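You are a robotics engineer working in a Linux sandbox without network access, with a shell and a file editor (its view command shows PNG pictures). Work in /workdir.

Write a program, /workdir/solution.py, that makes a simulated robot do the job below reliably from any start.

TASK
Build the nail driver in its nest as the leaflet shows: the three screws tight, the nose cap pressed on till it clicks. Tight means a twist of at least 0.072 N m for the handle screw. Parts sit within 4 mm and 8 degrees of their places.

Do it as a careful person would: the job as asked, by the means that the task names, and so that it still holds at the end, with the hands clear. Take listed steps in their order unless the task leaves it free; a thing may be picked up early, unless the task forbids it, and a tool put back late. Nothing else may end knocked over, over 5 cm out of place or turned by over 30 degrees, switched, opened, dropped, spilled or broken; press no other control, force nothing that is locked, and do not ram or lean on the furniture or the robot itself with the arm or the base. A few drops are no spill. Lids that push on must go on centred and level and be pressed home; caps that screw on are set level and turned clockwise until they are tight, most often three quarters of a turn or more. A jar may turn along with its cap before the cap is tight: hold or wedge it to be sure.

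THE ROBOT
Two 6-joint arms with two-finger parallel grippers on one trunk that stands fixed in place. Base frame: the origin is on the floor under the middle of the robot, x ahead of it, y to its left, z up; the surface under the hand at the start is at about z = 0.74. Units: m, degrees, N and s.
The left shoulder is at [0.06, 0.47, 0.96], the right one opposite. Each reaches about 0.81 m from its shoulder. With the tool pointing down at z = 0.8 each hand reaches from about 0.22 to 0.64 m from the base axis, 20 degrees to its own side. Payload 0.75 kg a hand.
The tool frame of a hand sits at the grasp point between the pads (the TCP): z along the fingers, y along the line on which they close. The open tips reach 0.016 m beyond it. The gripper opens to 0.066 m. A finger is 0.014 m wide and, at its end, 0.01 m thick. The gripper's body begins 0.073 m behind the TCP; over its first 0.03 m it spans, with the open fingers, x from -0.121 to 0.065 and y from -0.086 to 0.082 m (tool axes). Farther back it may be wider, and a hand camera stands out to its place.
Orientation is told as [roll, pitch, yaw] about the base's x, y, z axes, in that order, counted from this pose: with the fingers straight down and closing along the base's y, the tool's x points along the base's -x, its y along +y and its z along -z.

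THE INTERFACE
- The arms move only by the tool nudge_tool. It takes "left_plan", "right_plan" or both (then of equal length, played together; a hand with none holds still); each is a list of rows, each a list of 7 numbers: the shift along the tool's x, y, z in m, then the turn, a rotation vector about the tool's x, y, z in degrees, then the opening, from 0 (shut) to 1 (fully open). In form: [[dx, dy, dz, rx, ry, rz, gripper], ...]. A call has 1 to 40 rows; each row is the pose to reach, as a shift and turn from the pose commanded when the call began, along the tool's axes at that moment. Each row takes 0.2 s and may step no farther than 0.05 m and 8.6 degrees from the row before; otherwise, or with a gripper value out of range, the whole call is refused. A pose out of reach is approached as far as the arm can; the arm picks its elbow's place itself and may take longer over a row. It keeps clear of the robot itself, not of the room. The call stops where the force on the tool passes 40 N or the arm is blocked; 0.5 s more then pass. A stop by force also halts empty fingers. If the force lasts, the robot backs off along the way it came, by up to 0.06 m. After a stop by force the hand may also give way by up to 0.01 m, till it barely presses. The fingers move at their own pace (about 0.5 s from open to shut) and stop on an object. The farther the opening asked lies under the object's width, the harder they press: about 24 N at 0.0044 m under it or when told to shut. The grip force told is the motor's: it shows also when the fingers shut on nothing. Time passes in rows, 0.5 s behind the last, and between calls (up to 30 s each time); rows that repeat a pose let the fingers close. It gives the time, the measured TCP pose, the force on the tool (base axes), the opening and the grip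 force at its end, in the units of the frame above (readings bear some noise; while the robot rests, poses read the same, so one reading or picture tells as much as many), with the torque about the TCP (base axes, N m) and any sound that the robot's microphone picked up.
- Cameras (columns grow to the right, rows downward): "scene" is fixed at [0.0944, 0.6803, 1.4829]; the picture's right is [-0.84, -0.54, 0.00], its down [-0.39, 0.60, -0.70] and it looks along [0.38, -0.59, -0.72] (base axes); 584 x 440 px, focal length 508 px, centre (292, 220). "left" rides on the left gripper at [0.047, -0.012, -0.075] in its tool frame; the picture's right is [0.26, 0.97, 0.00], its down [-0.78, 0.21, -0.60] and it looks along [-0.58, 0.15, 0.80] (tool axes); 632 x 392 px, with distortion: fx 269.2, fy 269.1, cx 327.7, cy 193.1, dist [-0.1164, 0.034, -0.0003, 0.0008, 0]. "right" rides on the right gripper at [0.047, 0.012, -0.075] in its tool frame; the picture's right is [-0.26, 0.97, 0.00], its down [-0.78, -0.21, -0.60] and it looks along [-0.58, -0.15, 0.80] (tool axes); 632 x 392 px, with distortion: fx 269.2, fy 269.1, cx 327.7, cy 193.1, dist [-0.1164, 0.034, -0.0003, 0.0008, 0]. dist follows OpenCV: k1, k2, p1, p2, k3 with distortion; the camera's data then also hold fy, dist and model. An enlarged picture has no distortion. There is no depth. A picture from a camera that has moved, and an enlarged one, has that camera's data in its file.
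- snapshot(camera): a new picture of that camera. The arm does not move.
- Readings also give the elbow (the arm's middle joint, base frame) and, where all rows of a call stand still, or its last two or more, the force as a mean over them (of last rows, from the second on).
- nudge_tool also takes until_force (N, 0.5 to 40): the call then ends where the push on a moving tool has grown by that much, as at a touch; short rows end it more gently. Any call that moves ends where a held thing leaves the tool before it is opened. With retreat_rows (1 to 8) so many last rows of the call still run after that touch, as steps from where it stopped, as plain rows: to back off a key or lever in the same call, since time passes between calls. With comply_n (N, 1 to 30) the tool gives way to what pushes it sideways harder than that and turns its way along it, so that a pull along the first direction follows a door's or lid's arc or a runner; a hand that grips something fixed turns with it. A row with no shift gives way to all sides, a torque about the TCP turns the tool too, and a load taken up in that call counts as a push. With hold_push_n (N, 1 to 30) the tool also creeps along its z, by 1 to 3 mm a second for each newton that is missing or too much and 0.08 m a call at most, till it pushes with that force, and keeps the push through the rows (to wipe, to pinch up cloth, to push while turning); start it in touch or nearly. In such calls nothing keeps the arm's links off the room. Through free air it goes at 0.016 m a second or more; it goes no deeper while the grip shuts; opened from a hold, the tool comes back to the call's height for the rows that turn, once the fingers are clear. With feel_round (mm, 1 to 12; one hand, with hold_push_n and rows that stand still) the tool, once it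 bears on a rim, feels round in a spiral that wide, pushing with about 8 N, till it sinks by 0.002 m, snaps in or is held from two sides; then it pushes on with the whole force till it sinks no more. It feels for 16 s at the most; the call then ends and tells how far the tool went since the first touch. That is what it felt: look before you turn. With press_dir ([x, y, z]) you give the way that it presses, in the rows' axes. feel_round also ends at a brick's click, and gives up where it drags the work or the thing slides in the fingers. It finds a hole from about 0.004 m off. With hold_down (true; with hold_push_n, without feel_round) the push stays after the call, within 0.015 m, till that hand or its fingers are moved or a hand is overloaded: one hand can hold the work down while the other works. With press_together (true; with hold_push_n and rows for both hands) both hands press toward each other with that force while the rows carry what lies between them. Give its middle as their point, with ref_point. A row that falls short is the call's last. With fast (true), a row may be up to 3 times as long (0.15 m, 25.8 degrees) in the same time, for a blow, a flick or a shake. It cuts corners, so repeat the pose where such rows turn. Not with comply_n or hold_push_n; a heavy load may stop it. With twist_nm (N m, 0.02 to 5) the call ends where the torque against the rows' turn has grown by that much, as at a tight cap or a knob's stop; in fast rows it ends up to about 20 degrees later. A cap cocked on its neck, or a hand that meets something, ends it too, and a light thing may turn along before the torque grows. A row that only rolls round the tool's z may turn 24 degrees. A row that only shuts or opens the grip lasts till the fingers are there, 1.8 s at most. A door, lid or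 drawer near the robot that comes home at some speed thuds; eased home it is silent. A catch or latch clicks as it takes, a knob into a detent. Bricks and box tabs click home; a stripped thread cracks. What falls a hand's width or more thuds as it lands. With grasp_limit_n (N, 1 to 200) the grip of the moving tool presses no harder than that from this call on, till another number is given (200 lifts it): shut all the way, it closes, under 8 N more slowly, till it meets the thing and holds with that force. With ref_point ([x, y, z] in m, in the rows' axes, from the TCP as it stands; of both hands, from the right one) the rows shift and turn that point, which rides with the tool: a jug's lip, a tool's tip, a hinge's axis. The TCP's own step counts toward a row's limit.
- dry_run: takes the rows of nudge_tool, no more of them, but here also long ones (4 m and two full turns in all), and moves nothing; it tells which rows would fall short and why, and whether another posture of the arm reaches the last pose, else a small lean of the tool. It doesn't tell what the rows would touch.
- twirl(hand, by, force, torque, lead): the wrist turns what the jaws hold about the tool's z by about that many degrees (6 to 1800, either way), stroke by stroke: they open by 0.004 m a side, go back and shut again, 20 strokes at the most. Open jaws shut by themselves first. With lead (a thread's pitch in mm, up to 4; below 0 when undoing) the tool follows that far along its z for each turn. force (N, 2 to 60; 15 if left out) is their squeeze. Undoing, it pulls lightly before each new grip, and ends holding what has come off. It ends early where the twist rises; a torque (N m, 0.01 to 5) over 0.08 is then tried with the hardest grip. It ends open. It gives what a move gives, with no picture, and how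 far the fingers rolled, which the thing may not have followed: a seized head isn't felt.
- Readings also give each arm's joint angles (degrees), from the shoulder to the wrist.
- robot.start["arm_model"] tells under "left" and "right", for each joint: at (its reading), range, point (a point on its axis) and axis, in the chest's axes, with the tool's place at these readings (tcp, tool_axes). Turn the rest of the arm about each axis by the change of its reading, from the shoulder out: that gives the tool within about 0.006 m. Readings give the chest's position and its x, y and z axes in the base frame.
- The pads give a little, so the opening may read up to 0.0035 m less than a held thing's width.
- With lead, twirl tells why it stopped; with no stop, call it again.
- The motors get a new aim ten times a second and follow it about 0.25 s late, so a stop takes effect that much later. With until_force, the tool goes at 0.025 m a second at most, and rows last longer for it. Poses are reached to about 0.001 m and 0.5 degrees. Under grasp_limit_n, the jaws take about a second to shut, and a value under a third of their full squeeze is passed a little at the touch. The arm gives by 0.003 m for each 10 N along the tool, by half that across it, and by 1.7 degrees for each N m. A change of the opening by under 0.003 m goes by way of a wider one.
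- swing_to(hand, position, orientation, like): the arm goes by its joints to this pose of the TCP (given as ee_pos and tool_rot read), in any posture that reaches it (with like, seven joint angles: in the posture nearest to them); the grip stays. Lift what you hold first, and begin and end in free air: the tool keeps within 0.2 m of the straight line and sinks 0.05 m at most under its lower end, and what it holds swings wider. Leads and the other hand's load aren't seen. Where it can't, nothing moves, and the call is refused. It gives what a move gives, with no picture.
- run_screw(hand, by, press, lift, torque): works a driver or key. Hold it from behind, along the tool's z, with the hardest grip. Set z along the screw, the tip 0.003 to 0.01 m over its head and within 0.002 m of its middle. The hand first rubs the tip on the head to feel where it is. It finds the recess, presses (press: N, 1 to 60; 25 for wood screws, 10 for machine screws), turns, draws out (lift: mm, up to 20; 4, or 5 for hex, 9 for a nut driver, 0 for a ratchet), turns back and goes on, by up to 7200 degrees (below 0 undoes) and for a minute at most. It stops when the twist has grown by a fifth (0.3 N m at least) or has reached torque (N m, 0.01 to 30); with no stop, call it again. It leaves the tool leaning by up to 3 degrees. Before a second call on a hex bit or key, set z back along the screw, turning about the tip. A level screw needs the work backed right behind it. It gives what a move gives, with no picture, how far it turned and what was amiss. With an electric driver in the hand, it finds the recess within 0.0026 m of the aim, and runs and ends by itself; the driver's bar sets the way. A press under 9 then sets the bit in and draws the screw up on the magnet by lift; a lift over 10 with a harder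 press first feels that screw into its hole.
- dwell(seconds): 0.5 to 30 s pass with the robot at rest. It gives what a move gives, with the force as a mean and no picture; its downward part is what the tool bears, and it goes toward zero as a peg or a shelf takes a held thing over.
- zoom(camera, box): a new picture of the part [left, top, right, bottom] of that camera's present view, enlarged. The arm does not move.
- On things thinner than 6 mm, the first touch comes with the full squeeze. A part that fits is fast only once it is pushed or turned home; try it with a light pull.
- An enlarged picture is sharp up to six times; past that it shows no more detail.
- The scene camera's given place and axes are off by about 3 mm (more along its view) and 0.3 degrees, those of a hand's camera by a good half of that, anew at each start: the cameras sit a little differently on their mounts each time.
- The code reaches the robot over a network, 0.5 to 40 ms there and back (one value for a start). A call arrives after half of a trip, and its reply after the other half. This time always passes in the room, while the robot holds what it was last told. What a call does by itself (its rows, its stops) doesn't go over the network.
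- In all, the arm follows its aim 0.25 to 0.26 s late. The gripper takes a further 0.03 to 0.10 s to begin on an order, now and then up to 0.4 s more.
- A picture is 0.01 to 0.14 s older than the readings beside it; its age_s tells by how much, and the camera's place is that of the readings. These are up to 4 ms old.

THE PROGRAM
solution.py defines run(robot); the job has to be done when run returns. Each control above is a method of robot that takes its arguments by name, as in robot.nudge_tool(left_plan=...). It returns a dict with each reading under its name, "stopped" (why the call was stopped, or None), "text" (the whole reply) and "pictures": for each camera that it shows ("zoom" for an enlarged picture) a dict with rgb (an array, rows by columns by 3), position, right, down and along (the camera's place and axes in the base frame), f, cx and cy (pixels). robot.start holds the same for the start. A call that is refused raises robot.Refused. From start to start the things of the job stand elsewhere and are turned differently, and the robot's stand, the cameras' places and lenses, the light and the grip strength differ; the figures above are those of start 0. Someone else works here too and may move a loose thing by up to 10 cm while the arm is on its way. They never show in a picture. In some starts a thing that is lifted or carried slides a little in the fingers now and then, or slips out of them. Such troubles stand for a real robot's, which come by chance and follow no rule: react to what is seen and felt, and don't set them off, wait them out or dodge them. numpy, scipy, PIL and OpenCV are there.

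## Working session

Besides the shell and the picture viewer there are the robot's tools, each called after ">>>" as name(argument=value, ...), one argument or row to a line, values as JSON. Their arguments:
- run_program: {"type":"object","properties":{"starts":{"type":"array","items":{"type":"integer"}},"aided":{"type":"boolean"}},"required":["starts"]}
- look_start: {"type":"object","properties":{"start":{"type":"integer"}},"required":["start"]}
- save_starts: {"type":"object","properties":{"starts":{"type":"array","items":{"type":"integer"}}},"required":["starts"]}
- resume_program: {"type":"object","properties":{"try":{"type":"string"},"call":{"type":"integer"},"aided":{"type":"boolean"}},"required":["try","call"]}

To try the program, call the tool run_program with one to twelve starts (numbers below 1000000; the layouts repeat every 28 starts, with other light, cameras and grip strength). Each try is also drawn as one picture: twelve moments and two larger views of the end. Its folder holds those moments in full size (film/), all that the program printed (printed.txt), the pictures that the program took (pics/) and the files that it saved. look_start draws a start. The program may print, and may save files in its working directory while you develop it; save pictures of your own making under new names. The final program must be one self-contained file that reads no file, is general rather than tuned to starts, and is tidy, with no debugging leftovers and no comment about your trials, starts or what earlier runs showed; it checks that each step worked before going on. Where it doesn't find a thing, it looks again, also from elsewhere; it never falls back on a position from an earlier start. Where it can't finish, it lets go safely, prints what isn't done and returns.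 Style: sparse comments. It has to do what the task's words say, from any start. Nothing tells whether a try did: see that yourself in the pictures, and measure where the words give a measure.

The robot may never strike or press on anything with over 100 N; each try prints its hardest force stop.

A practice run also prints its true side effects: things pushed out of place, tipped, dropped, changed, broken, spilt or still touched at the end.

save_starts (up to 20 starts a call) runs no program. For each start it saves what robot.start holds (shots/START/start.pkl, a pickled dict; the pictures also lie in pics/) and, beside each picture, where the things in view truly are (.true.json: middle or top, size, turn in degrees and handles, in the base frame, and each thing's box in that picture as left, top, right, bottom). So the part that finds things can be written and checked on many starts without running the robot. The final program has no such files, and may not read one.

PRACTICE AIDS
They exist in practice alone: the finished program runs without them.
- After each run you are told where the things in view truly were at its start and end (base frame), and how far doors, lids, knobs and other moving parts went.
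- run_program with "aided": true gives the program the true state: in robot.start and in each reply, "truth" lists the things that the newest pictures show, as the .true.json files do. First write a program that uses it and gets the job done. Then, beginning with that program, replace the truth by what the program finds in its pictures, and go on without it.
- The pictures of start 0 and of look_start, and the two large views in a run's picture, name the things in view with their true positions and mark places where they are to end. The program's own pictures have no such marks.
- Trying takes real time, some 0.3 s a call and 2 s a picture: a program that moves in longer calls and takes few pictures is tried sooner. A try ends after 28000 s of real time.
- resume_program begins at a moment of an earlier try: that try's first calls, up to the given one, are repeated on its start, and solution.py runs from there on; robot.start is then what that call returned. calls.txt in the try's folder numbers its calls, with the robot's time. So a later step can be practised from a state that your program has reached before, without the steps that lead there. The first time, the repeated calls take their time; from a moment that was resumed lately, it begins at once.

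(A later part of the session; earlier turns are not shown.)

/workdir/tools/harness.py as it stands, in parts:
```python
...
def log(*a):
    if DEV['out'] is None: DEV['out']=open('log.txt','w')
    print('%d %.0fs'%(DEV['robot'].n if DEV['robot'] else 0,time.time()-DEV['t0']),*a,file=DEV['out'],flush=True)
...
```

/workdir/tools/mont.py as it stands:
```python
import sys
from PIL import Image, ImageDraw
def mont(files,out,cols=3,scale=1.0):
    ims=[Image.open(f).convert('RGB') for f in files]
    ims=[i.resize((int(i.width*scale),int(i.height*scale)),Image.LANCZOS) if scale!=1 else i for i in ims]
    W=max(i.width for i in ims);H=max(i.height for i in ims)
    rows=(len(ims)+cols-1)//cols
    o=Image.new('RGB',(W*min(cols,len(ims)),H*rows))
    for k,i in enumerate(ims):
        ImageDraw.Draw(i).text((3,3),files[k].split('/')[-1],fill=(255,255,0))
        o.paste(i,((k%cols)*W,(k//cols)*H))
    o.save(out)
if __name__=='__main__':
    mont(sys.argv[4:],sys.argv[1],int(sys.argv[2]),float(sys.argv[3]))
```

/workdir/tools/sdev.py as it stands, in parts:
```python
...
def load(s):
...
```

>>> run_program(
  starts=[58,31,28],
  aided=true,
)

```text
start 58: the program ran to its end; ended at 954 s after 632 calls; force stops 0; side effects: nd power is still touched; picture: runs/034_start58/film.png
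truly, at the start (base frame, m): pegged handle half middle [0.342, 0.15, 0.751], turned -94.0 degrees; collared nail tube middle [0.541, -0.202, 0.762], turned -17.0 degrees; brass ram middle [0.497, -0.145, 0.757], turned -17.0 degrees; ram spring middle [0.475, -0.216, 0.757], turned -17.0 degrees; nylon buffer middle [0.458, -0.269, 0.759], turned -17.0 degrees; release button middle [0.547, 0.256, 0.747], turned 104.0 degrees; button spring middle [0.445, -0.312, 0.752], turned -17.0 degrees; drilled handle half middle [0.508, 0.093, 0.749], turned -105.0 degrees; handle screw middle [0.334, -0.094, 0.76], turned -95.0 degrees; handle screw middle [0.303, -0.22, 0.754], turned 97.0 degrees; handle screw middle [0.353, -0.034, 0.76], turned 18.0 degrees; chrome nose cap middle [0.505, -0.321, 0.759], turned -17.0 degrees; electric cross screwdriver middle [0.397, -0.429, 0.899], turned -100.0 degrees; cross screwdriver middle [0.485, -0.445, 0.837], turned -100.0 degrees; way bar (green end pushed in: it drives in; red: o middle [0.392, -0.428, 0.848], slid to 0.005 (shut -0.005, open 0.005); screwdriver block middle [0.442, -0.437, 0.775], turned -100.0 degrees
truly, at the end (base frame, m): pegged handle half middle [0.37, -0.06, 0.757], turned -90.0 degrees; collared nail tube middle [0.412, -0.177, 0.763], turned -1.0 degrees; brass ram middle [0.496, -0.145, 0.757], turned -17.0 degrees; ram spring middle [0.475, -0.216, 0.757], turned -17.0 degrees; nylon buffer middle [0.458, -0.269, 0.759], turned -17.0 degrees; release button middle [0.547, 0.256, 0.747], turned 104.0 degrees; button spring middle [0.445, -0.312, 0.752], turned -17.0 degrees; drilled handle half middle [0.37, -0.06, 0.772], turned -90.0 degrees; handle screw middle [0.318, -0.01, 0.774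], turned 179.0 degrees; handle screw middle [0.385, -0.117, 0.77], turned -128.0 degrees; handle screw middle [0.406, 0.006, 0.774], turned -20.0 degrees; chrome nose cap middle [0.505, -0.321, 0.759], turned -17.0 degrees; electric cross screwdriver middle [0.385, -0.116, 0.944], turned -88.0 degrees; way bar (green end pushed in: it drives in; red: o middle [0.38, -0.116, 0.893], slid to 0.005 (shut -0.005, open 0.005); electric cross screwdriver shaft middle [0.385, -0.116, 0.84], turned to -3863.1 degrees (shut 0.0, open 360.0); works board middle [0.503, -0.229, 0.749], turned -107.0 degrees
truly, parts that move: way bar (green end pushed in: it drives in; red: o slides from -5 (shut) to 5 (open) mm: 5 at the start, 5 to 5 on the way, 5 at the end; electric cross screwdriver shaft turns from 0 (shut) to 360 (open) degrees: -0 at the start, -0 to -0 on the way, -0 at the end; electric cross screwdriver shaft turns from 0 (shut) to 360 (open) degrees: -0 at the start, -0 to -0 on the way, -0 at the end; electric cross screwdriver shaft turns from 0 (shut) to 360 (open) degrees: -0 at the start, -0 to -0 on the way, -0 at the end; electric cross screwdriver shaft turns from 0 (shut) to 360 (open) degrees: -0 at the start, -0 to -0 on the way, -0 at the end; electric cross screwdriver shaft turns from 0 (shut) to 360 (open) degrees: -0 at the start, -0 to -0 on the way, -0 at the end; electric cross screwdriver shaft turns from 0 (shut) to 360 (open) degrees: -0 at the start, -0 to -0 on the way, -0 at the end; electric cross screwdriver shaft turns from 0 (shut) to 360 (open) degrees: -0 at the start, -0 to -0 on the way, -0 at the end

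start 31: the program ran to its end; ended at 1058 s after 667 calls; force stops 1, the hardest at 40 N; side effects: nd power is still touched; picture: runs/034_start31/film.png
truly, at the start (base frame, m): pegged handle half middle [0.374, 0.23, 0.751], turned -128.0 degrees; collared nail tube middle [0.611, -0.11, 0.762], turned -14.0 degrees; brass ram middle [0.564, -0.056, 0.757], turned -15.0 degrees; ram spring middle [0.545, -0.128, 0.757], turned -15.0 degrees; nylon buffer middle [0.531, -0.181, 0.759], turned -15.0 degrees; release button middle [0.521, 0.062, 0.747], turned -110.0 degrees; button spring middle [0.52, -0.225, 0.752], turned -15.0 degrees; drilled handle half middle [0.588, 0.219, 0.749], turned -161.0 degrees; handle screw middle [0.631, -0.311, 0.754], turned -4.0 degrees; handle screw middle [0.372, -0.297, 0.754], turned 69.0 degrees; handle screw middle [0.391, -0.17, 0.754], turned -54.0 degrees; chrome nose cap middle [0.58, -0.231, 0.759], turned -14.0 degrees; electric cross screwdriver middle [0.437, -0.372, 0.899], turned -90.0 degrees; way bar (green end pushed in: it drives in; red: o middle [0.433, -0.372, 0.848], slid to 0.005 (shut -0.005, open 0.005); cross screwdriver middle [0.527, -0.372, 0.837], turned -90.0 degrees; electric cross screwdriver shaft middle [0.438, -0.372, 0.795], turned to -0.0 degrees (shut 0.0, open 360.0)
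truly, at the end (base frame, m): pegged handle half middle [0.419, -0.01, 0.757], turned -90.0 degrees; collared nail tube middle [0.462, -0.128, 0.763], turned -179.0 degrees; brass ram middle [0.566, -0.054, 0.757], turned 165.0 degrees; nylon buffer middle [0.533, -0.18, 0.759], turned 166.0 degrees; release button middle [0.521, 0.062, 0.747], turned -110.0 degrees; drilled handle half middle [0.419, -0.01, 0.772], turned -90.0 degrees; handle screw middle [0.456, 0.056, 0.769], turned -30.0 degrees; handle screw middle [0.368, 0.04, 0.774], turned -55.0 degrees; handle screw middle [0.433, -0.067, 0.774], turned -10.0 degrees; chrome nose cap middle [0.583, -0.23, 0.759], turned 165.0 degrees; electric cross screwdriver middle [0.456, 0.054, 0.945], turned -91.0 degrees; way bar (green end pushed in: it drives in; red: o middle [0.452, 0.055, 0.895], slid to 0.005 (shut -0.005, open 0.005); electric cross screwdriver shaft middle [0.457, 0.056, 0.841], turned to -16980.7 degrees (shut 0.0, open 360.0); works board middle [0.576, -0.138, 0.749], turned -105.0 degrees; rusty striker middle [0.442, 0.58, 0.792], turned -90.0 degrees; leaflet middle [0.811, 0.043, 0.873], turned -87.0 degrees
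truly, parts that move: way bar (green end pushed in: it drives in; red: o slides from -5 (shut) to 5 (open) mm: 5 at the start, 5 to 5 on the way, 5 at the end; electric cross screwdriver shaft turns from 0 (shut) to 360 (open) degrees: -0 at the start, -0 to -0 on the way, -0 at the end; electric cross screwdriver shaft turns from 0 (shut) to 360 (open) degrees: -0 at the start, -0 to -0 on the way, -0 at the end; electric cross screwdriver shaft turns from 0 (shut) to 360 (open) degrees: -0 at the start, -0 to -0 on the way, -0 at the end; electric cross screwdriver shaft turns from 0 (shut) to 360 (open) degrees: -0 at the start, -0 to -0 on the way, -0 at the end; electric cross screwdriver shaft turns from 0 (shut) to 360 (open) degrees: -0 at the start, -0 to -0 on the way, -0 at the end; electric cross screwdriver shaft turns from 0 (shut) to 360 (open) degrees: -0 at the start, -0 to -0 on the way, -0 at the end; electric cross screwdriver shaft turns from 0 (shut) to 360 (open) degrees: -0 at the start, -0 to -0 on the way, -0 at the end

start 28: the program ran to its end; ended at 1287 s after 780 calls; force stops 0; side effects: nd power is still touched; picture: runs/034_start28/film.png
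truly, at the start (base frame, m): pegged handle half middle [0.316, 0.263, 0.751], turned -130.0 degrees; collared nail tube middle [0.56, -0.085, 0.762], turned -8.0 degrees; brass ram middle [0.507, -0.036, 0.757], turned -8.0 degrees; ram spring middle [0.497, -0.11, 0.757], turned -8.0 degrees; nylon buffer middle [0.489, -0.165, 0.759], turned -8.0 degrees; release button middle [0.537, 0.087, 0.747], turned 162.0 degrees; button spring middle [0.483, -0.209, 0.752], turned -8.0 degrees; drilled handle half middle [0.528, 0.281, 0.749], turned -180.0 degrees; handle screw middle [0.321, 0.12, 0.76], turned -27.0 degrees; handle screw middle [0.284, 0.105, 0.754], turned -112.0 degrees; handle screw middle [0.372, -0.152, 0.754], turned -112.0 degrees; chrome nose cap middle [0.543, -0.209, 0.759], turned -8.0 degrees; electric cross screwdriver middle [0.44, -0.35, 0.899], turned -94.0 degrees; screw stand middle [0.312, -0.235, 0.751], turned -90.0 degrees; way bar (green end pushed in: it drives in; red: o middle [0.436, -0.349, 0.848], slid to 0.005 (shut -0.005, open 0.005); works board middle [0.528, -0.119, 0.749], turned -98.0 degrees
truly, at the end (base frame, m): pegged handle half middle [0.369, 0.04, 0.757], turned -90.0 degrees; collared nail tube middle [0.411, -0.078, 0.763], turned -179.0 degrees; brass ram middle [0.507, -0.036, 0.757], turned -8.0 degrees; ram spring middle [0.497, -0.11, 0.757], turned -8.0 degrees; nylon buffer middle [0.489, -0.165, 0.759], turned -8.0 degrees; release button middle [0.537, 0.087, 0.747], turned 162.0 degrees; button spring middle [0.483, -0.209, 0.752], turned -8.0 degrees; drilled handle half middle [0.369, 0.04, 0.771], turned -90.0 degrees; handle screw middle [0.318, 0.09, 0.774], turned -121.0 degrees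; handle screw middle [0.406, 0.106, 0.769], turned -73.0 degrees; handle screw middle [0.384, -0.017, 0.774], turned -71.0 degrees; way bar (green end pushed in: it drives in; red: o middle [0.399, 0.104, 0.894], slid to 0.005 (shut -0.005, open 0.005); electric cross screwdriver middle [0.404, 0.103, 0.944], turned -90.0 degrees; electric cross screwdriver shaft middle [0.405, 0.105, 0.841], turned to -13884.3 degrees (shut 0.0, open 360.0); works board middle [0.528, -0.119, 0.749], turned -98.0 degrees; rusty striker middle [0.392, 0.63, 0.792], turned -90.0 degrees
truly, parts that move: way bar (green end pushed in: it drives in; red: o slides from -5 (shut) to 5 (open) mm: 5 at the start, 5 to 5 on the way, 5 at the end; electric cross screwdriver shaft turns from 0 (shut) to 360 (open) degrees: -0 at the start, -0 to -0 on the way, -0 at the end; electric cross screwdriver shaft turns from 0 (shut) to 360 (open) degrees: -0 at the start, -0 to -0 on the way, -0 at the end; electric cross screwdriver shaft turns from 0 (shut) to 360 (open) degrees: -0 at the start, -0 to -0 on the way, -0 at the end; electric cross screwdriver shaft turns from 0 (shut) to 360 (open) degrees: -0 at the start, -0 to -0 on the way, -0 at the end; electric cross screwdriver shaft turns from 0 (shut) to 360 (open) degrees: -0 at the start, -13884.3 to -0 on the way, -13884.3 at the end; electric cross screwdriver shaft turns from 0 (shut) to 360 (open) degrees: -113.2 at the start, -113.2 to -113.2 on the way, -113.2 at the end; electric cross screwdriver shaft turns from 0 (shut) to 360 (open) degrees: -113.2 at the start, -113.2 to -113.2 on the way, -113.2 at the end
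```

```bash
cd /workdir; cat > tools/part.sh <<'E'
#!/bin/sh
# log of a run from the line that matches $2, $3 lines
sed -n "/$2/,\$p" $1/log.txt | grep -v '\^\^\|~~~' | head -${3:-40} | sed 's/  */ /g; s/\[ /[/g; s/ \]/]/g' | cut -c1-${4:-170}
E
chmod +x tools/part.sh; tools/part.sh runs/034_start58 'CHECKPOINT driver' 34; tail -4 runs/034_start58/log.txt; tools/part.sh runs/034_start31 'CHECKPOINT driver' 28;  tools/part.sh runs/034_start28 'CHECKPOINT driver' 28
```

```text
359 694s CHECKPOINT driver
361 697s sight driver 0.92 [-2.65 -0.44 0.14 0.15 0.16 0.6]
369 705s pick miss [-0.32 -0.68 0.4] width 41.6
371 709s lifted [0.88] [2.07 0.03 -1.28 -0.57 0.42 0.06]
378 720s aim left [0.8 0.82] [-4.08 0.39 1.39 -0.4 -1.78 0.6] [3.27 -9.63 15.46] B[3. -11.] z11 sz4 ax[0.01, 0.06] turn -0 yaw 153
379 721s rise left 0.54 [-0.13 0.09 3.78] T[0, 1, 4] t0 y153.0
386 749s peck [-2.16 -0.18 -0.34] B[2. -7.] z0 sz4 ax[-0.01, 0.04] turn -0 yaw 152
392 756s aim left [0.86 0.82] [-0.7 0.24 0.76 -0.04 -2.49 -0.05] [0.56 -6.91 14.97] B[1. -7.] z10 sz4 ax[0.0, 0.05] turn -0 yaw 152
399 774s peck [-0.13 0.35 -0.56] B[-2. -8.] z1 sz4 ax[0.01, 0.05] turn 0 yaw 153
401 782s press 6 [3.75 -4.19 1.51] B[-7. -5.] z0 sz4 ax[0.02, 0.05] turn -1487 yaw 156
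407 788s aim left [0.87 0.85] [-0.59 -0.18 0.36 0.1 -3.02 0.58] [-6.12 -5. 10.32] B[-7. -6.] z8 sz4 ax[0.03, 0.06] turn -1540 yaw 156
408 789s rise left 0.67 [-0.16 0.07 3.42] T[0, 1, 4] t0 y156.0
414 809s peck [-1.11 -3.41 -4.22] B[0. 0.] z7 sz4 ax[0.0, 0.01] turn -1540 yaw 155
420 816s aim left [0.88 0.81] [0.17 0.43 -0.17 -0.11 -1.13 0.25] [1.82 0.97 22.41] B[1. 1.] z17 sz4 ax[0.01, 0.01] turn -1608 yaw 99
423 827s peck [0.25 -2.07 -4.56] B[0. 0.] z6 sz4 ax[-0.01, 0.01] turn -1608 yaw 99
429 833s aim left [0.85 0.82] [0.09 -1.2 -0.45 -0.52 -0.79 -0.33] [0.28 -1.32 19.44] B[0. -2.] z14 sz4 ax[0.0, 0.01] turn -1608 yaw 103
433 846s peck [-1.78 -2.77 -5.32] B[-1. 0.] z5 sz4 ax[0.0, 0.0] turn -1781 yaw -70
439 853s aim left [0.83 0.82] [0.04 -0.12 0.5 1.1 -0.28 -0.14] [0.65 1.58 19.3] B[1. 0.] z14 sz4 ax[0.0, 0.0] turn -1830 yaw -117
442 864s peck [-1.01 -3.08 -3.94] B[0. 0.] z5 sz4 ax[-0.01, 0.01] turn -2004 yaw 70
448 873s aim left [0.81 0.73] [-0.59 0.75 0.15 0.12 -0.74 0.13] [0.13 1.06 17.44] B[2. -1.] z13 sz4 ax[-0.01, 0.01] turn -2015 yaw 59
454 896s peck [-0.13 -2.39 -3.5] B[0. 0.] z4 sz4 ax[0.01, 0.01] turn -2252 yaw -178
460 903s aim left [0.84 0.83] [0.73 0.39 0.1 -0.35 -0.1 0.38] [1.18 0.16 15.84] B[1. -2.] z11 sz4 ax[0.01, 0.01] turn -2314 yaw 117
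467 930s peck [-1.72 -3.09 -3.93] B[0. 0.] z4 sz2 ax[0.0, 0.0] turn -2458 yaw -26
473 937s aim left [0.87 0.82] [-0.22 -0.42 -0.36 -0.47 -0.37 -0.27] [3.17 1.82 19.12] B[3. 1.] z14 sz2 ax[-0.01, -0.01] turn -2523 yaw -90
476 945s peck [-1.25 -2.47 -2.78] B[0. 0.] z3 sz2 ax[-0.01, 0.0] turn -2616 yaw 177
482 951s aim left [0.88 0.73] [-0.62 -0.02 0.45 0.49 -0.25 -0.2] [1.49 1.66 17.57] B[1. 0.] z13 sz2 ax[-0.01, -0.01] turn -2643 yaw 150
489 965s peck [2.22 -5.1 -4.76] B[-3. -1.] z6 sz2 ax[0.01, 0.01] turn -2773 yaw 23
495 971s aim left [0.85 0.73] [0.13 0.26 0.02 0.11 -0.63 0.14] [-2.46 1.73 18.83] B[-2. 0.] z14 sz2 ax[0.0, 0.01] turn -2826 yaw -12
499 981s peck [-0.47 -2.11 -2.44] B[0. 0.] z4 sz2 ax[0.0, 0.0] turn -2874 yaw -49
505 988s aim left [0.86 0.72] [-0.45 0.8 0.15 -0.37 -1.07 0.21] [1.03 -1.51 15.23] B[1. -1.] z11 sz2 ax[0.0, 0.01] turn -2874 yaw -49
509 997s peck [-2.33 -2.45 -0.64] B[4. 6.] z2 sz2 ax[-0.02, -0.02] turn -2874 yaw -49
515 1004s aim left [0.79 0.72] [-0.19 -1.55 -0.8 -0.87 0.53 -0.64] [5.67 4.49 15.51] B[5. 6.] z11 sz2 ax[-0.02, -0.02] turn -2874 yaw -49
519 1013s peck [-3.28 -2.41 -0.15] B[4. 7.] z1 sz2 ax[-0.02, -0.02] turn -2898 yaw -59
525 1020s aim left [0.89 0.72] [0.28 0.01 0.6 1.19 0.9 -0.43] [3.95 5.68 14.71] B[4. 6.] z10 sz2 ax[-0.03, -0.02] turn -2898 yaw -59
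  File "solution.py", line 1724, in tighten
    raise Failed('a screw would not tighten')
<run_path>.Failed: a screw would not tighten

356 727s CHECKPOINT driver
359 733s sight driver 0.83 [-0.83 -1.54 0.43 0.05 -0.06 -0.13]
365 739s pick miss [0.44 -0.55 -0.11] width 41.9
367 742s lifted [0.82] [2.79 -0.02 -1.53 -0.44 0.14 -0.13]
374 754s aim left [0.87 0.81] [-1.09 -3.68 -1.08 -0.77 0.38 -0.93] [0.16 -0.73 14.89] B[1. -3.] z13 sz4 ax[0.0, 0.02] turn -0 yaw 54
375 755s rise left 0.82 [-0.14 0.12 4.62] T[0, 0, 4] t0 y54.0
381 768s peck [0.78 -2.34 -2.15] B[0. 0.] z6 sz4 ax[0.02, -0.01] turn -95 yaw -40
387 777s aim left [0.13 0.81] [-0.66 1.16 0.74 -0.79 -0.36 1.09] [0.01 1.9 14.99] B[1. 1.] z14 sz4 ax[0.02, -0.01] turn -144 yaw -88
394 795s peck [-0.56 -1.35 -1.66] B[0. 0.] z6 sz4 ax[0.02, -0.02] turn -262 yaw 158
400 803s aim left [0.32 0.83] [0.29 -0.53 -1.26 -0.53 0.06 -0.07] [-0.65 -0.18 16.24] B[0. 0.] z15 sz4 ax[0.02, -0.02] turn -262 yaw 158
405 812s peck [-1.53 -2.05 -3.94] B[2. 2.] z8 sz4 ax[0.0, -0.02] turn -262 yaw 158
411 819s aim left [0.14 0.89] [1.5 0.69 -0.45 -0.13 0.29 0.95] [1.42 4.14 21.22] B[2. 3.] z17 sz4 ax[0.0, -0.02] turn -262 yaw 158
417 839s peck [-0.24 -2.33 -5.7] B[1. -1.] z7 sz4 ax[0.01, -0.02] turn -312 yaw 129
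423 847s aim left [0.24 0.9] [-0.17 -0.91 -0.81 -0.04 -0.19 -0.29] [-0.93 0.57 19.7] B[0. -1.] z16 sz4 ax[0.01, -0.02] turn -312 yaw 129
430 870s peck [-3.14 0.26 -0.28] B[6. -2.] z4 sz4 ax[-0.01, -0.01] turn -346 yaw 117
436 877s aim left [0.54 0.83] [-1.9 -0.07 3.27 3.38 -2.12 -2.65] [5.51 -5.67 15.18] B[5. -3.] z13 sz4 ax[-0.01, -0.01] turn -346 yaw 117
441 885s peck [-4.54 -0.54 -4.46] B[4. 3.] z8 sz4 ax[0.0, -0.04] turn -421 yaw 52
447 892s aim left [0.22 0.84] [-1.2 -0.43 -0.29 -0.85 -0.59 0.37] [3.35 -2.06 17.1] B[3. 1.] z16 sz4 ax[0.01, -0.03] turn -432 yaw 51
452 899s peck [-2.06 -1.31 2.2] B[2. 6.] z4 sz4 ax[0.01, -0.04] turn -432 yaw 51
458 907s aim left [0.14 0.83] [0.9 0.52 -1.41 -1.69 1.42 0.56] [3.07 4.77 13.24] B[2. 6.] z12 sz4 ax[0.01, -0.04] turn -432 yaw 50
464 916s peck [-1.29 -1.89 -2.49] B[-1. 3.] z8 sz4 ax[0.02, -0.03] turn -432 yaw 50
470 923s aim left [0.17 0.81] [-0.86 0.68 0.45 -0.67 -0.7 0.69] [0.94 1.94 20.35] B[0. 4.] z19 sz4 ax[0.02, -0.03] turn -432 yaw 50
473 928s peck [-1.79 -2.41 -2.11] B[2. 5.] z8 sz4 ax[0.02, -0.05] turn -432 yaw 50
479 935s aim left [0.52 0.7] [1.39 -2.66 2.2 0.6 -0.86 -1.95] [2.64 2.23 18.16] B[1. 4.] z17 sz4 ax[0.02, -0.05] turn -432 yaw 50
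485 944s peck [1.08 -1.2 0.69] B[-3. 5.] z5 sz4 ax[0.05, -0.06] turn -432 yaw 50
487 955s press 6 [0.54 0.57 4.47] B[-5. 6.] z1 sz4 ax[0.05, -0.07] turn -1070 yaw 55
489 971s press 7 [-5.82 0.58 5.6] B[3. 8.] z0 sz4 ax[0.03, -0.09] turn -5234 yaw 62
495 979s aim left [0.11 0.64] [1.42 1.92 0.66 -0.78 0.54 1.3] [4.81 3.95 9.44] B[2. 8.] z9 sz4 ax[0.03, -0.09] turn -5239 yaw 63
467 821s CHECKPOINT driver
470 827s sight driver 0.84 [-1.37 -1.73 0.54 0.21 0.03 0.25]
475 832s pick miss [0.02 0.41 -1.21] width 41.9
477 835s lifted [0.88] [2.89 0.04 -2.05 -0.75 0.15 0.11]
484 848s aim left [0.83 0.44] [0.05 0.13 -0.23 -0.27 0.05 0.01] [-2.16 -1.29 21.02] B[-3. -3.] z16 sz4 ax[0.0, 0.01] turn -0 yaw 50
485 848s rise left 0.69 [-0.27 0.56 4.63] T[0, 1, 4] t0 y50.0
489 865s peck [-0.41 -2.03 -4.95] B[0. 0.] z6 sz4 ax[0.0, -0.01] turn -113 yaw -62
495 872s aim left [0.87 0.88] [0.03 -0.92 -0.14 0.02 -0.27 -0.21] [2.09 2.94 18.07] B[1. 1.] z15 sz4 ax[0.0, -0.01] turn -113 yaw -62
502 884s peck [-0.62 -2.08 -2.84] B[0. 0.] z6 sz4 ax[0.0, -0.02] turn -116 yaw -65
508 891s aim left [0.73 0.85] [0.22 0.53 0.16 0.95 -0.86 -0.24] [0.59 -0.95 17.81] B[0. -1.] z15 sz4 ax[0.0, -0.02] turn -131 yaw -79
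515 907s peck [0.46 -0.99 -2.68] B[0. 0.] z7 sz4 ax[0.0, -0.04] turn -131 yaw -79
521 914s aim left [0.75 0.79] [-0.86 -0.41 0.95 -0.19 -0.02 -0.11] [-0.18 -1.57 16.16] B[-1. -2.] z13 sz4 ax[0.0, -0.03] turn -131 yaw -79
527 925s peck [-1.06 -3.1 -4.37] B[1. 3.] z8 sz4 ax[0.0, -0.04] turn -131 yaw -79
533 931s aim left [0.83 0.88] [0.24 1.46 -0.6 0.32 0.5 0.56] [0.22 3.61 18.15] B[1. 2.] z15 sz4 ax[0.0, -0.04] turn -131 yaw -79
537 939s peck [0.09 -2.2 -2.53] B[0. 0.] z6 sz4 ax[-0.01, -0.03] turn -131 yaw -79
543 945s aim left [0.87 0.58] [0.34 -2.02 -0.6 -1.44 0.29 -0.22] [1.04 1.99 19.7] B[0. -1.] z14 sz4 ax[-0.01, -0.03] turn -131 yaw -79
548 959s peck [-1.32 -2.1 -4.26] B[0. 0.] z6 sz4 ax[0.01, -0.02] turn -191 yaw -140
554 967s aim left [0.86 0.59] [0.02 0.85 0.37 1.06 -0.02 0.15] [0.41 2.81 19.5] B[0. 1.] z14 sz4 ax[0.01, -0.02] turn -199 yaw -147
557 973s peck [-0.41 -1.57 -4.05] B[0. 0.] z6 sz4 ax[0.0, 0.0] turn -203 yaw -153
563 980s aim left [0.78 0.57] [0.17 -0.12 -0.07 0.11 -1.39 -0.14] [0.47 0.43 21.18] B[-1. 0.] z15 sz4 ax[0.01, 0.0] turn -249 yaw 164
570 991s peck [-2.42 -1.57 -5.48] B[0. 1.] z7 sz4 ax[0.0, -0.01] turn -281 yaw 133
576 998s aim left [0.88 0.56] [-0.46 -0.8 0.23 0.17 0.28 0.03] [0.82 3. 21.4] B[0. 1.] z16 sz4 ax[0.0, -0.01] turn -297 yaw 117
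580 1010s peck [0.11 -2.73 -4.32] B[0. 0.] z6 sz4 ax[0.0, -0.01] turn -455 yaw -38
586 1018s aim left [0.71 0.6] [-0.67 0.89 0.92 0.91 -0.53 0.13] [-1.41 1.85 17.63] B[-1. 0.] z15 sz4 ax[0.0, -0.01] turn -496 yaw -74
589 1024s peck [1.58 -2.13 -1.21] B[0. 0.] z6 sz4 ax[0.0, -0.02] turn -496 yaw -74
595 1031s aim left [0.84 0.55] [0.16 -0.53 -0.58 -0.75 0.02 -0.04] [-0.36 -0.37 17.81] B[-1. -1.] z14 sz4 ax[-0.01, -0.02] turn -496 yaw -74
601 1043s peck [-0.27 -1.93 -2.57] B[0. -1.] z6 sz4 ax[-0.01, -0.02] turn -496 yaw -74
607 1050s aim left [0.77 0.67] [0.01 0.4 0.23 0.41 0.07 0.01] [-1.1 1.33 14.94] B[-1. -1.] z14 sz4 ax[-0.01, -0.02] turn -496 yaw -74
```

```bash
cd /workdir/runs/034_start28; ls v048[0-4]*.png v049[2-5]*.png; python3 ../../tools/mont.py /tmp/m.png 2 1 $(ls v0484*.png) ../034_start31/v0374*.png
```

```text
v0480_147.png
v0482_148.png
v0483_149.png
v0483_150.png
v0493_153.png
v0494_154.png
v0494_155.pngls: cannot access 'v0484*.png': No such file or directory
Traceback (most recent call last):
  File "/workdir/runs/034_start28/../../tools/mont.py", line 14, in <module>
    mont(sys.argv[4:],sys.argv[1],int(sys.argv[2]),float(sys.argv[3]))
    ~~~~^^^^^^^^^^^^^^^^^^^^^^^^^^^^^^^^^^^^^^^^^^^^^^^^^^^^^^^^^^^^^^
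  File "/workdir/runs/034_start28/../../tools/mont.py", line 4, in mont
    ims=[Image.open(f).convert('RGB') for f in files]
         ~~~~~~~~~~^^^
FileNotFoundError: [Errno 2] No such file or directory: '../034_start31/v0374*.png'
```

View /tmp/m.png

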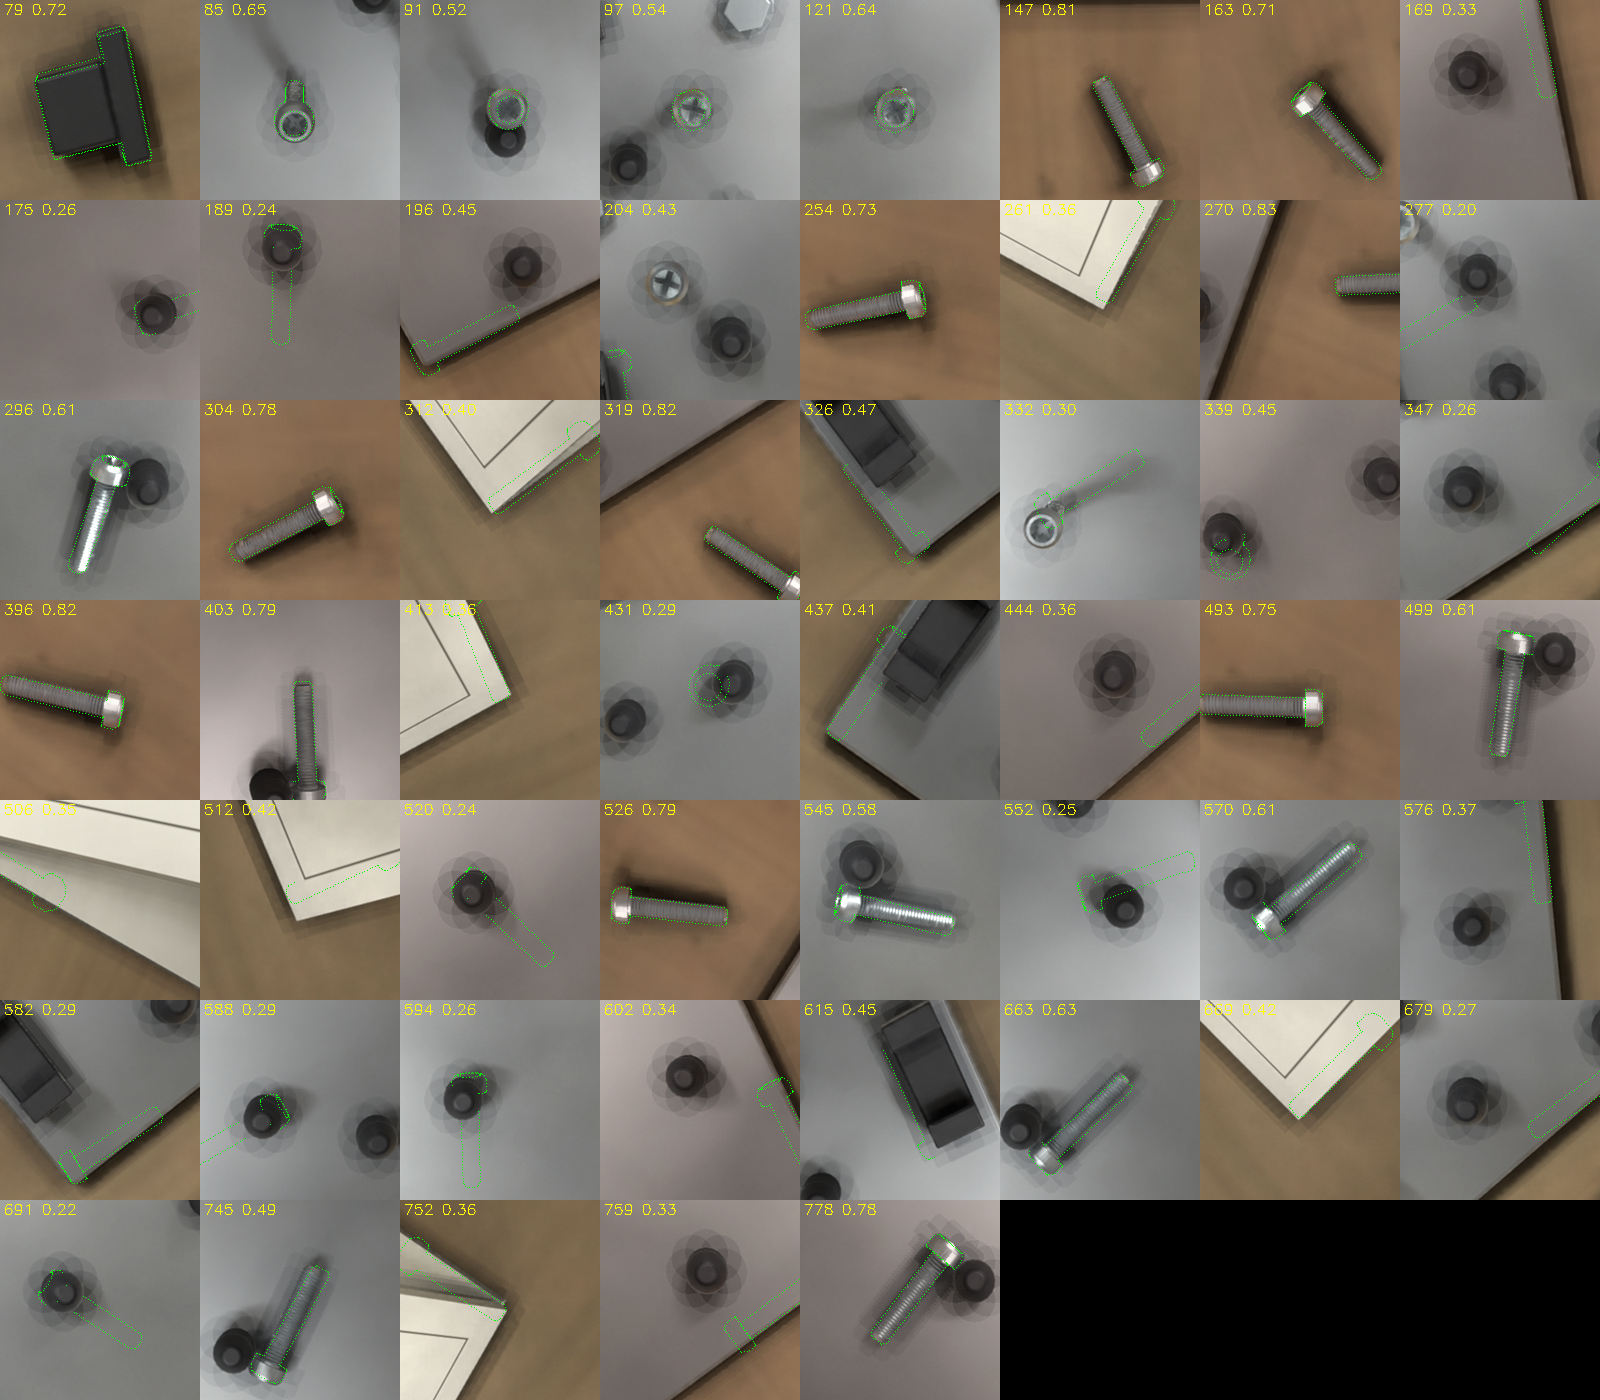

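```bash
cd /workdir/runs/034_start28; python3 ../../tools/mont.py /tmp/m.png 2 1 v0483*.png ../034_start31/v0373*.png ../034_start58/v0377*.png
```

```text
(no output)
```

View /tmp/m.png

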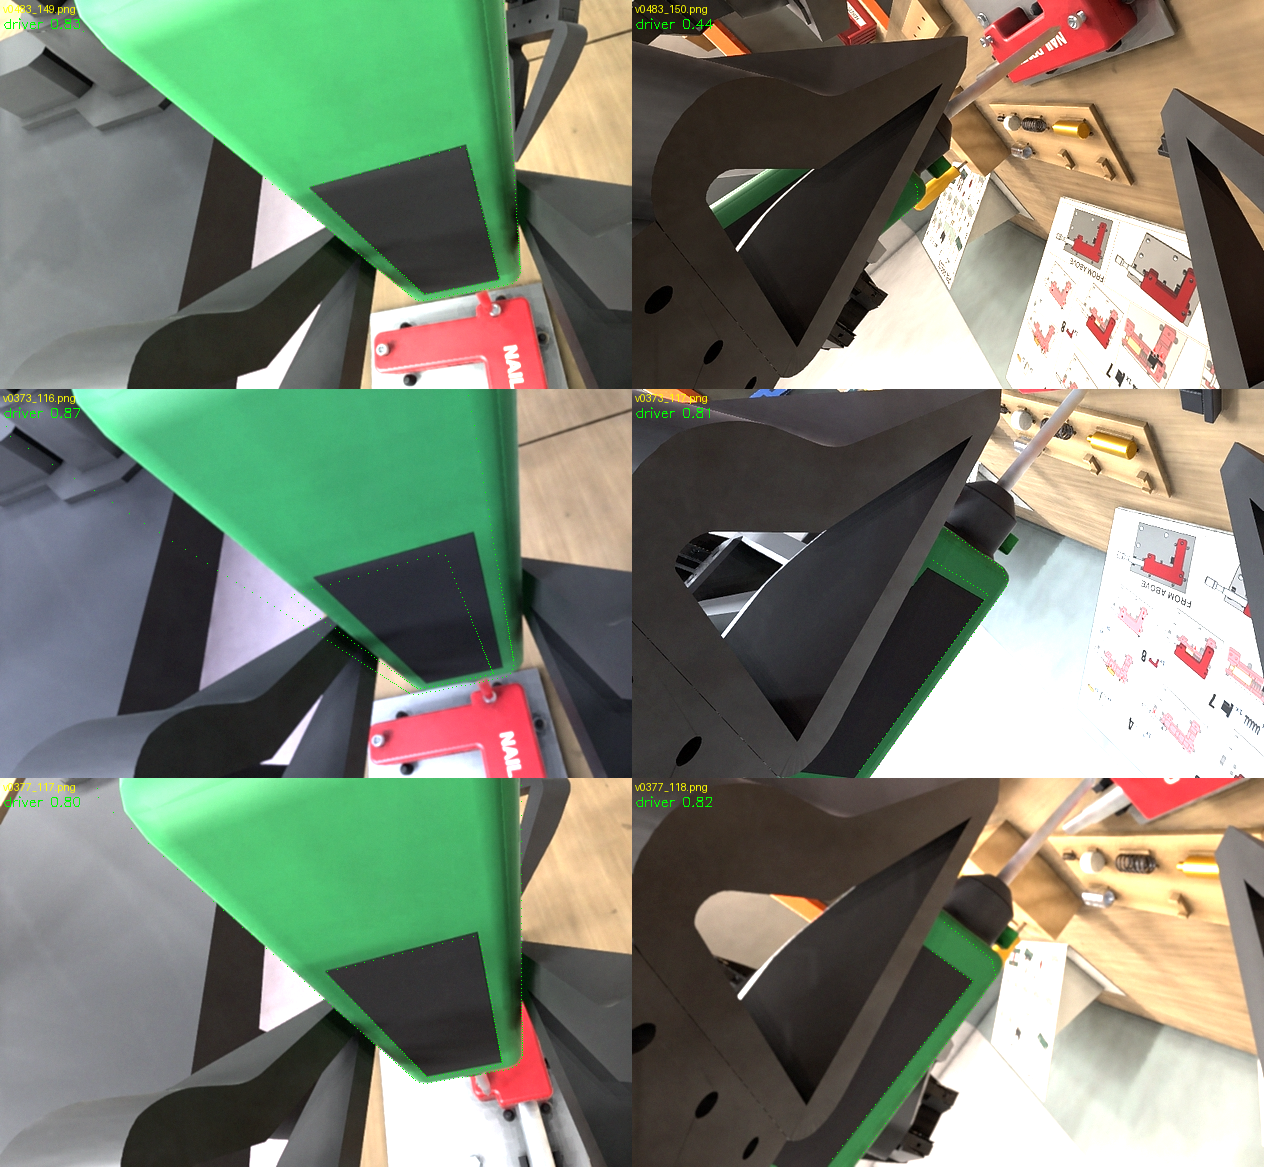

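```bash
cd /workdir; python3 - <<'E'
import json,glob
for f in glob.glob('shots/[02]/pics/000_scene.true.json'):
    for t in json.load(open(f))['things']:
        if 'electric' in t['name'] or 'bar' in t['name'] or 'block' in t['name'] or 'cap' in t['name'] or 'tube' in t['name']: print({k:v for k,v in t.items() if k!='box'})
E
cd runs/034_start31; python3 ../../tools/mont.py /tmp/m.png 2 1 v0359*.png v0372*.png ../034_start58/v0361*.png ../034_start58/v0376*.png
```

```text
{'name': 'collared nail tube', 'centre': [0.541, -0.202, 0.762], 'size': [0.026, 0.026, 0.135], 'yaw': -17.0, 'tilt': 90, 'foot_top_z': [0.746, 0.778]}
{'name': 'chrome nose cap', 'centre': [0.504, -0.321, 0.759], 'size': [0.022, 0.022, 0.034], 'yaw': -17.0, 'tilt': 90, 'foot_top_z': [0.747, 0.771]}
{'name': 'electric cross screwdriver', 'centre': [0.397, -0.429, 0.899], 'size': [0.042, 0.042, 0.134], 'yaw': -100.0, 'tilt': 0, 'foot_top_z': [0.832, 0.966]}
{'name': 'way bar (green end pushed in: it drives in; red: o', 'centre': [0.392, -0.428, 0.848], 'moves': 'slides', 'axis': [-0.98, 0.18, -0.01], 'now': 0.005, 'shut_open': [-0.005, 0.005]}
{'name': 'screwdriver block', 'centre': [0.442, -0.437, 0.775], 'size': [0.076, 0.16, 0.07], 'yaw': -100.0, 'tilt': 0, 'foot_top_z': [0.74, 0.81]}
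{'name': 'collared nail tube', 'centre': [0.56, -0.085, 0.762], 'size': [0.026, 0.026, 0.135], 'yaw': -8.0, 'tilt': 90, 'foot_top_z': [0.746, 0.778]}
{'name': 'chrome nose cap', 'centre': [0.543, -0.209, 0.759], 'size': [0.022, 0.022, 0.034], 'yaw': -8.0, 'tilt': 90, 'foot_top_z': [0.747, 0.771]}
{'name': 'electric cross screwdriver', 'centre': [0.44, -0.35, 0.899], 'size': [0.042, 0.042, 0.134], 'yaw': -94.0, 'tilt': 0, 'foot_top_z': [0.832, 0.966]}
```

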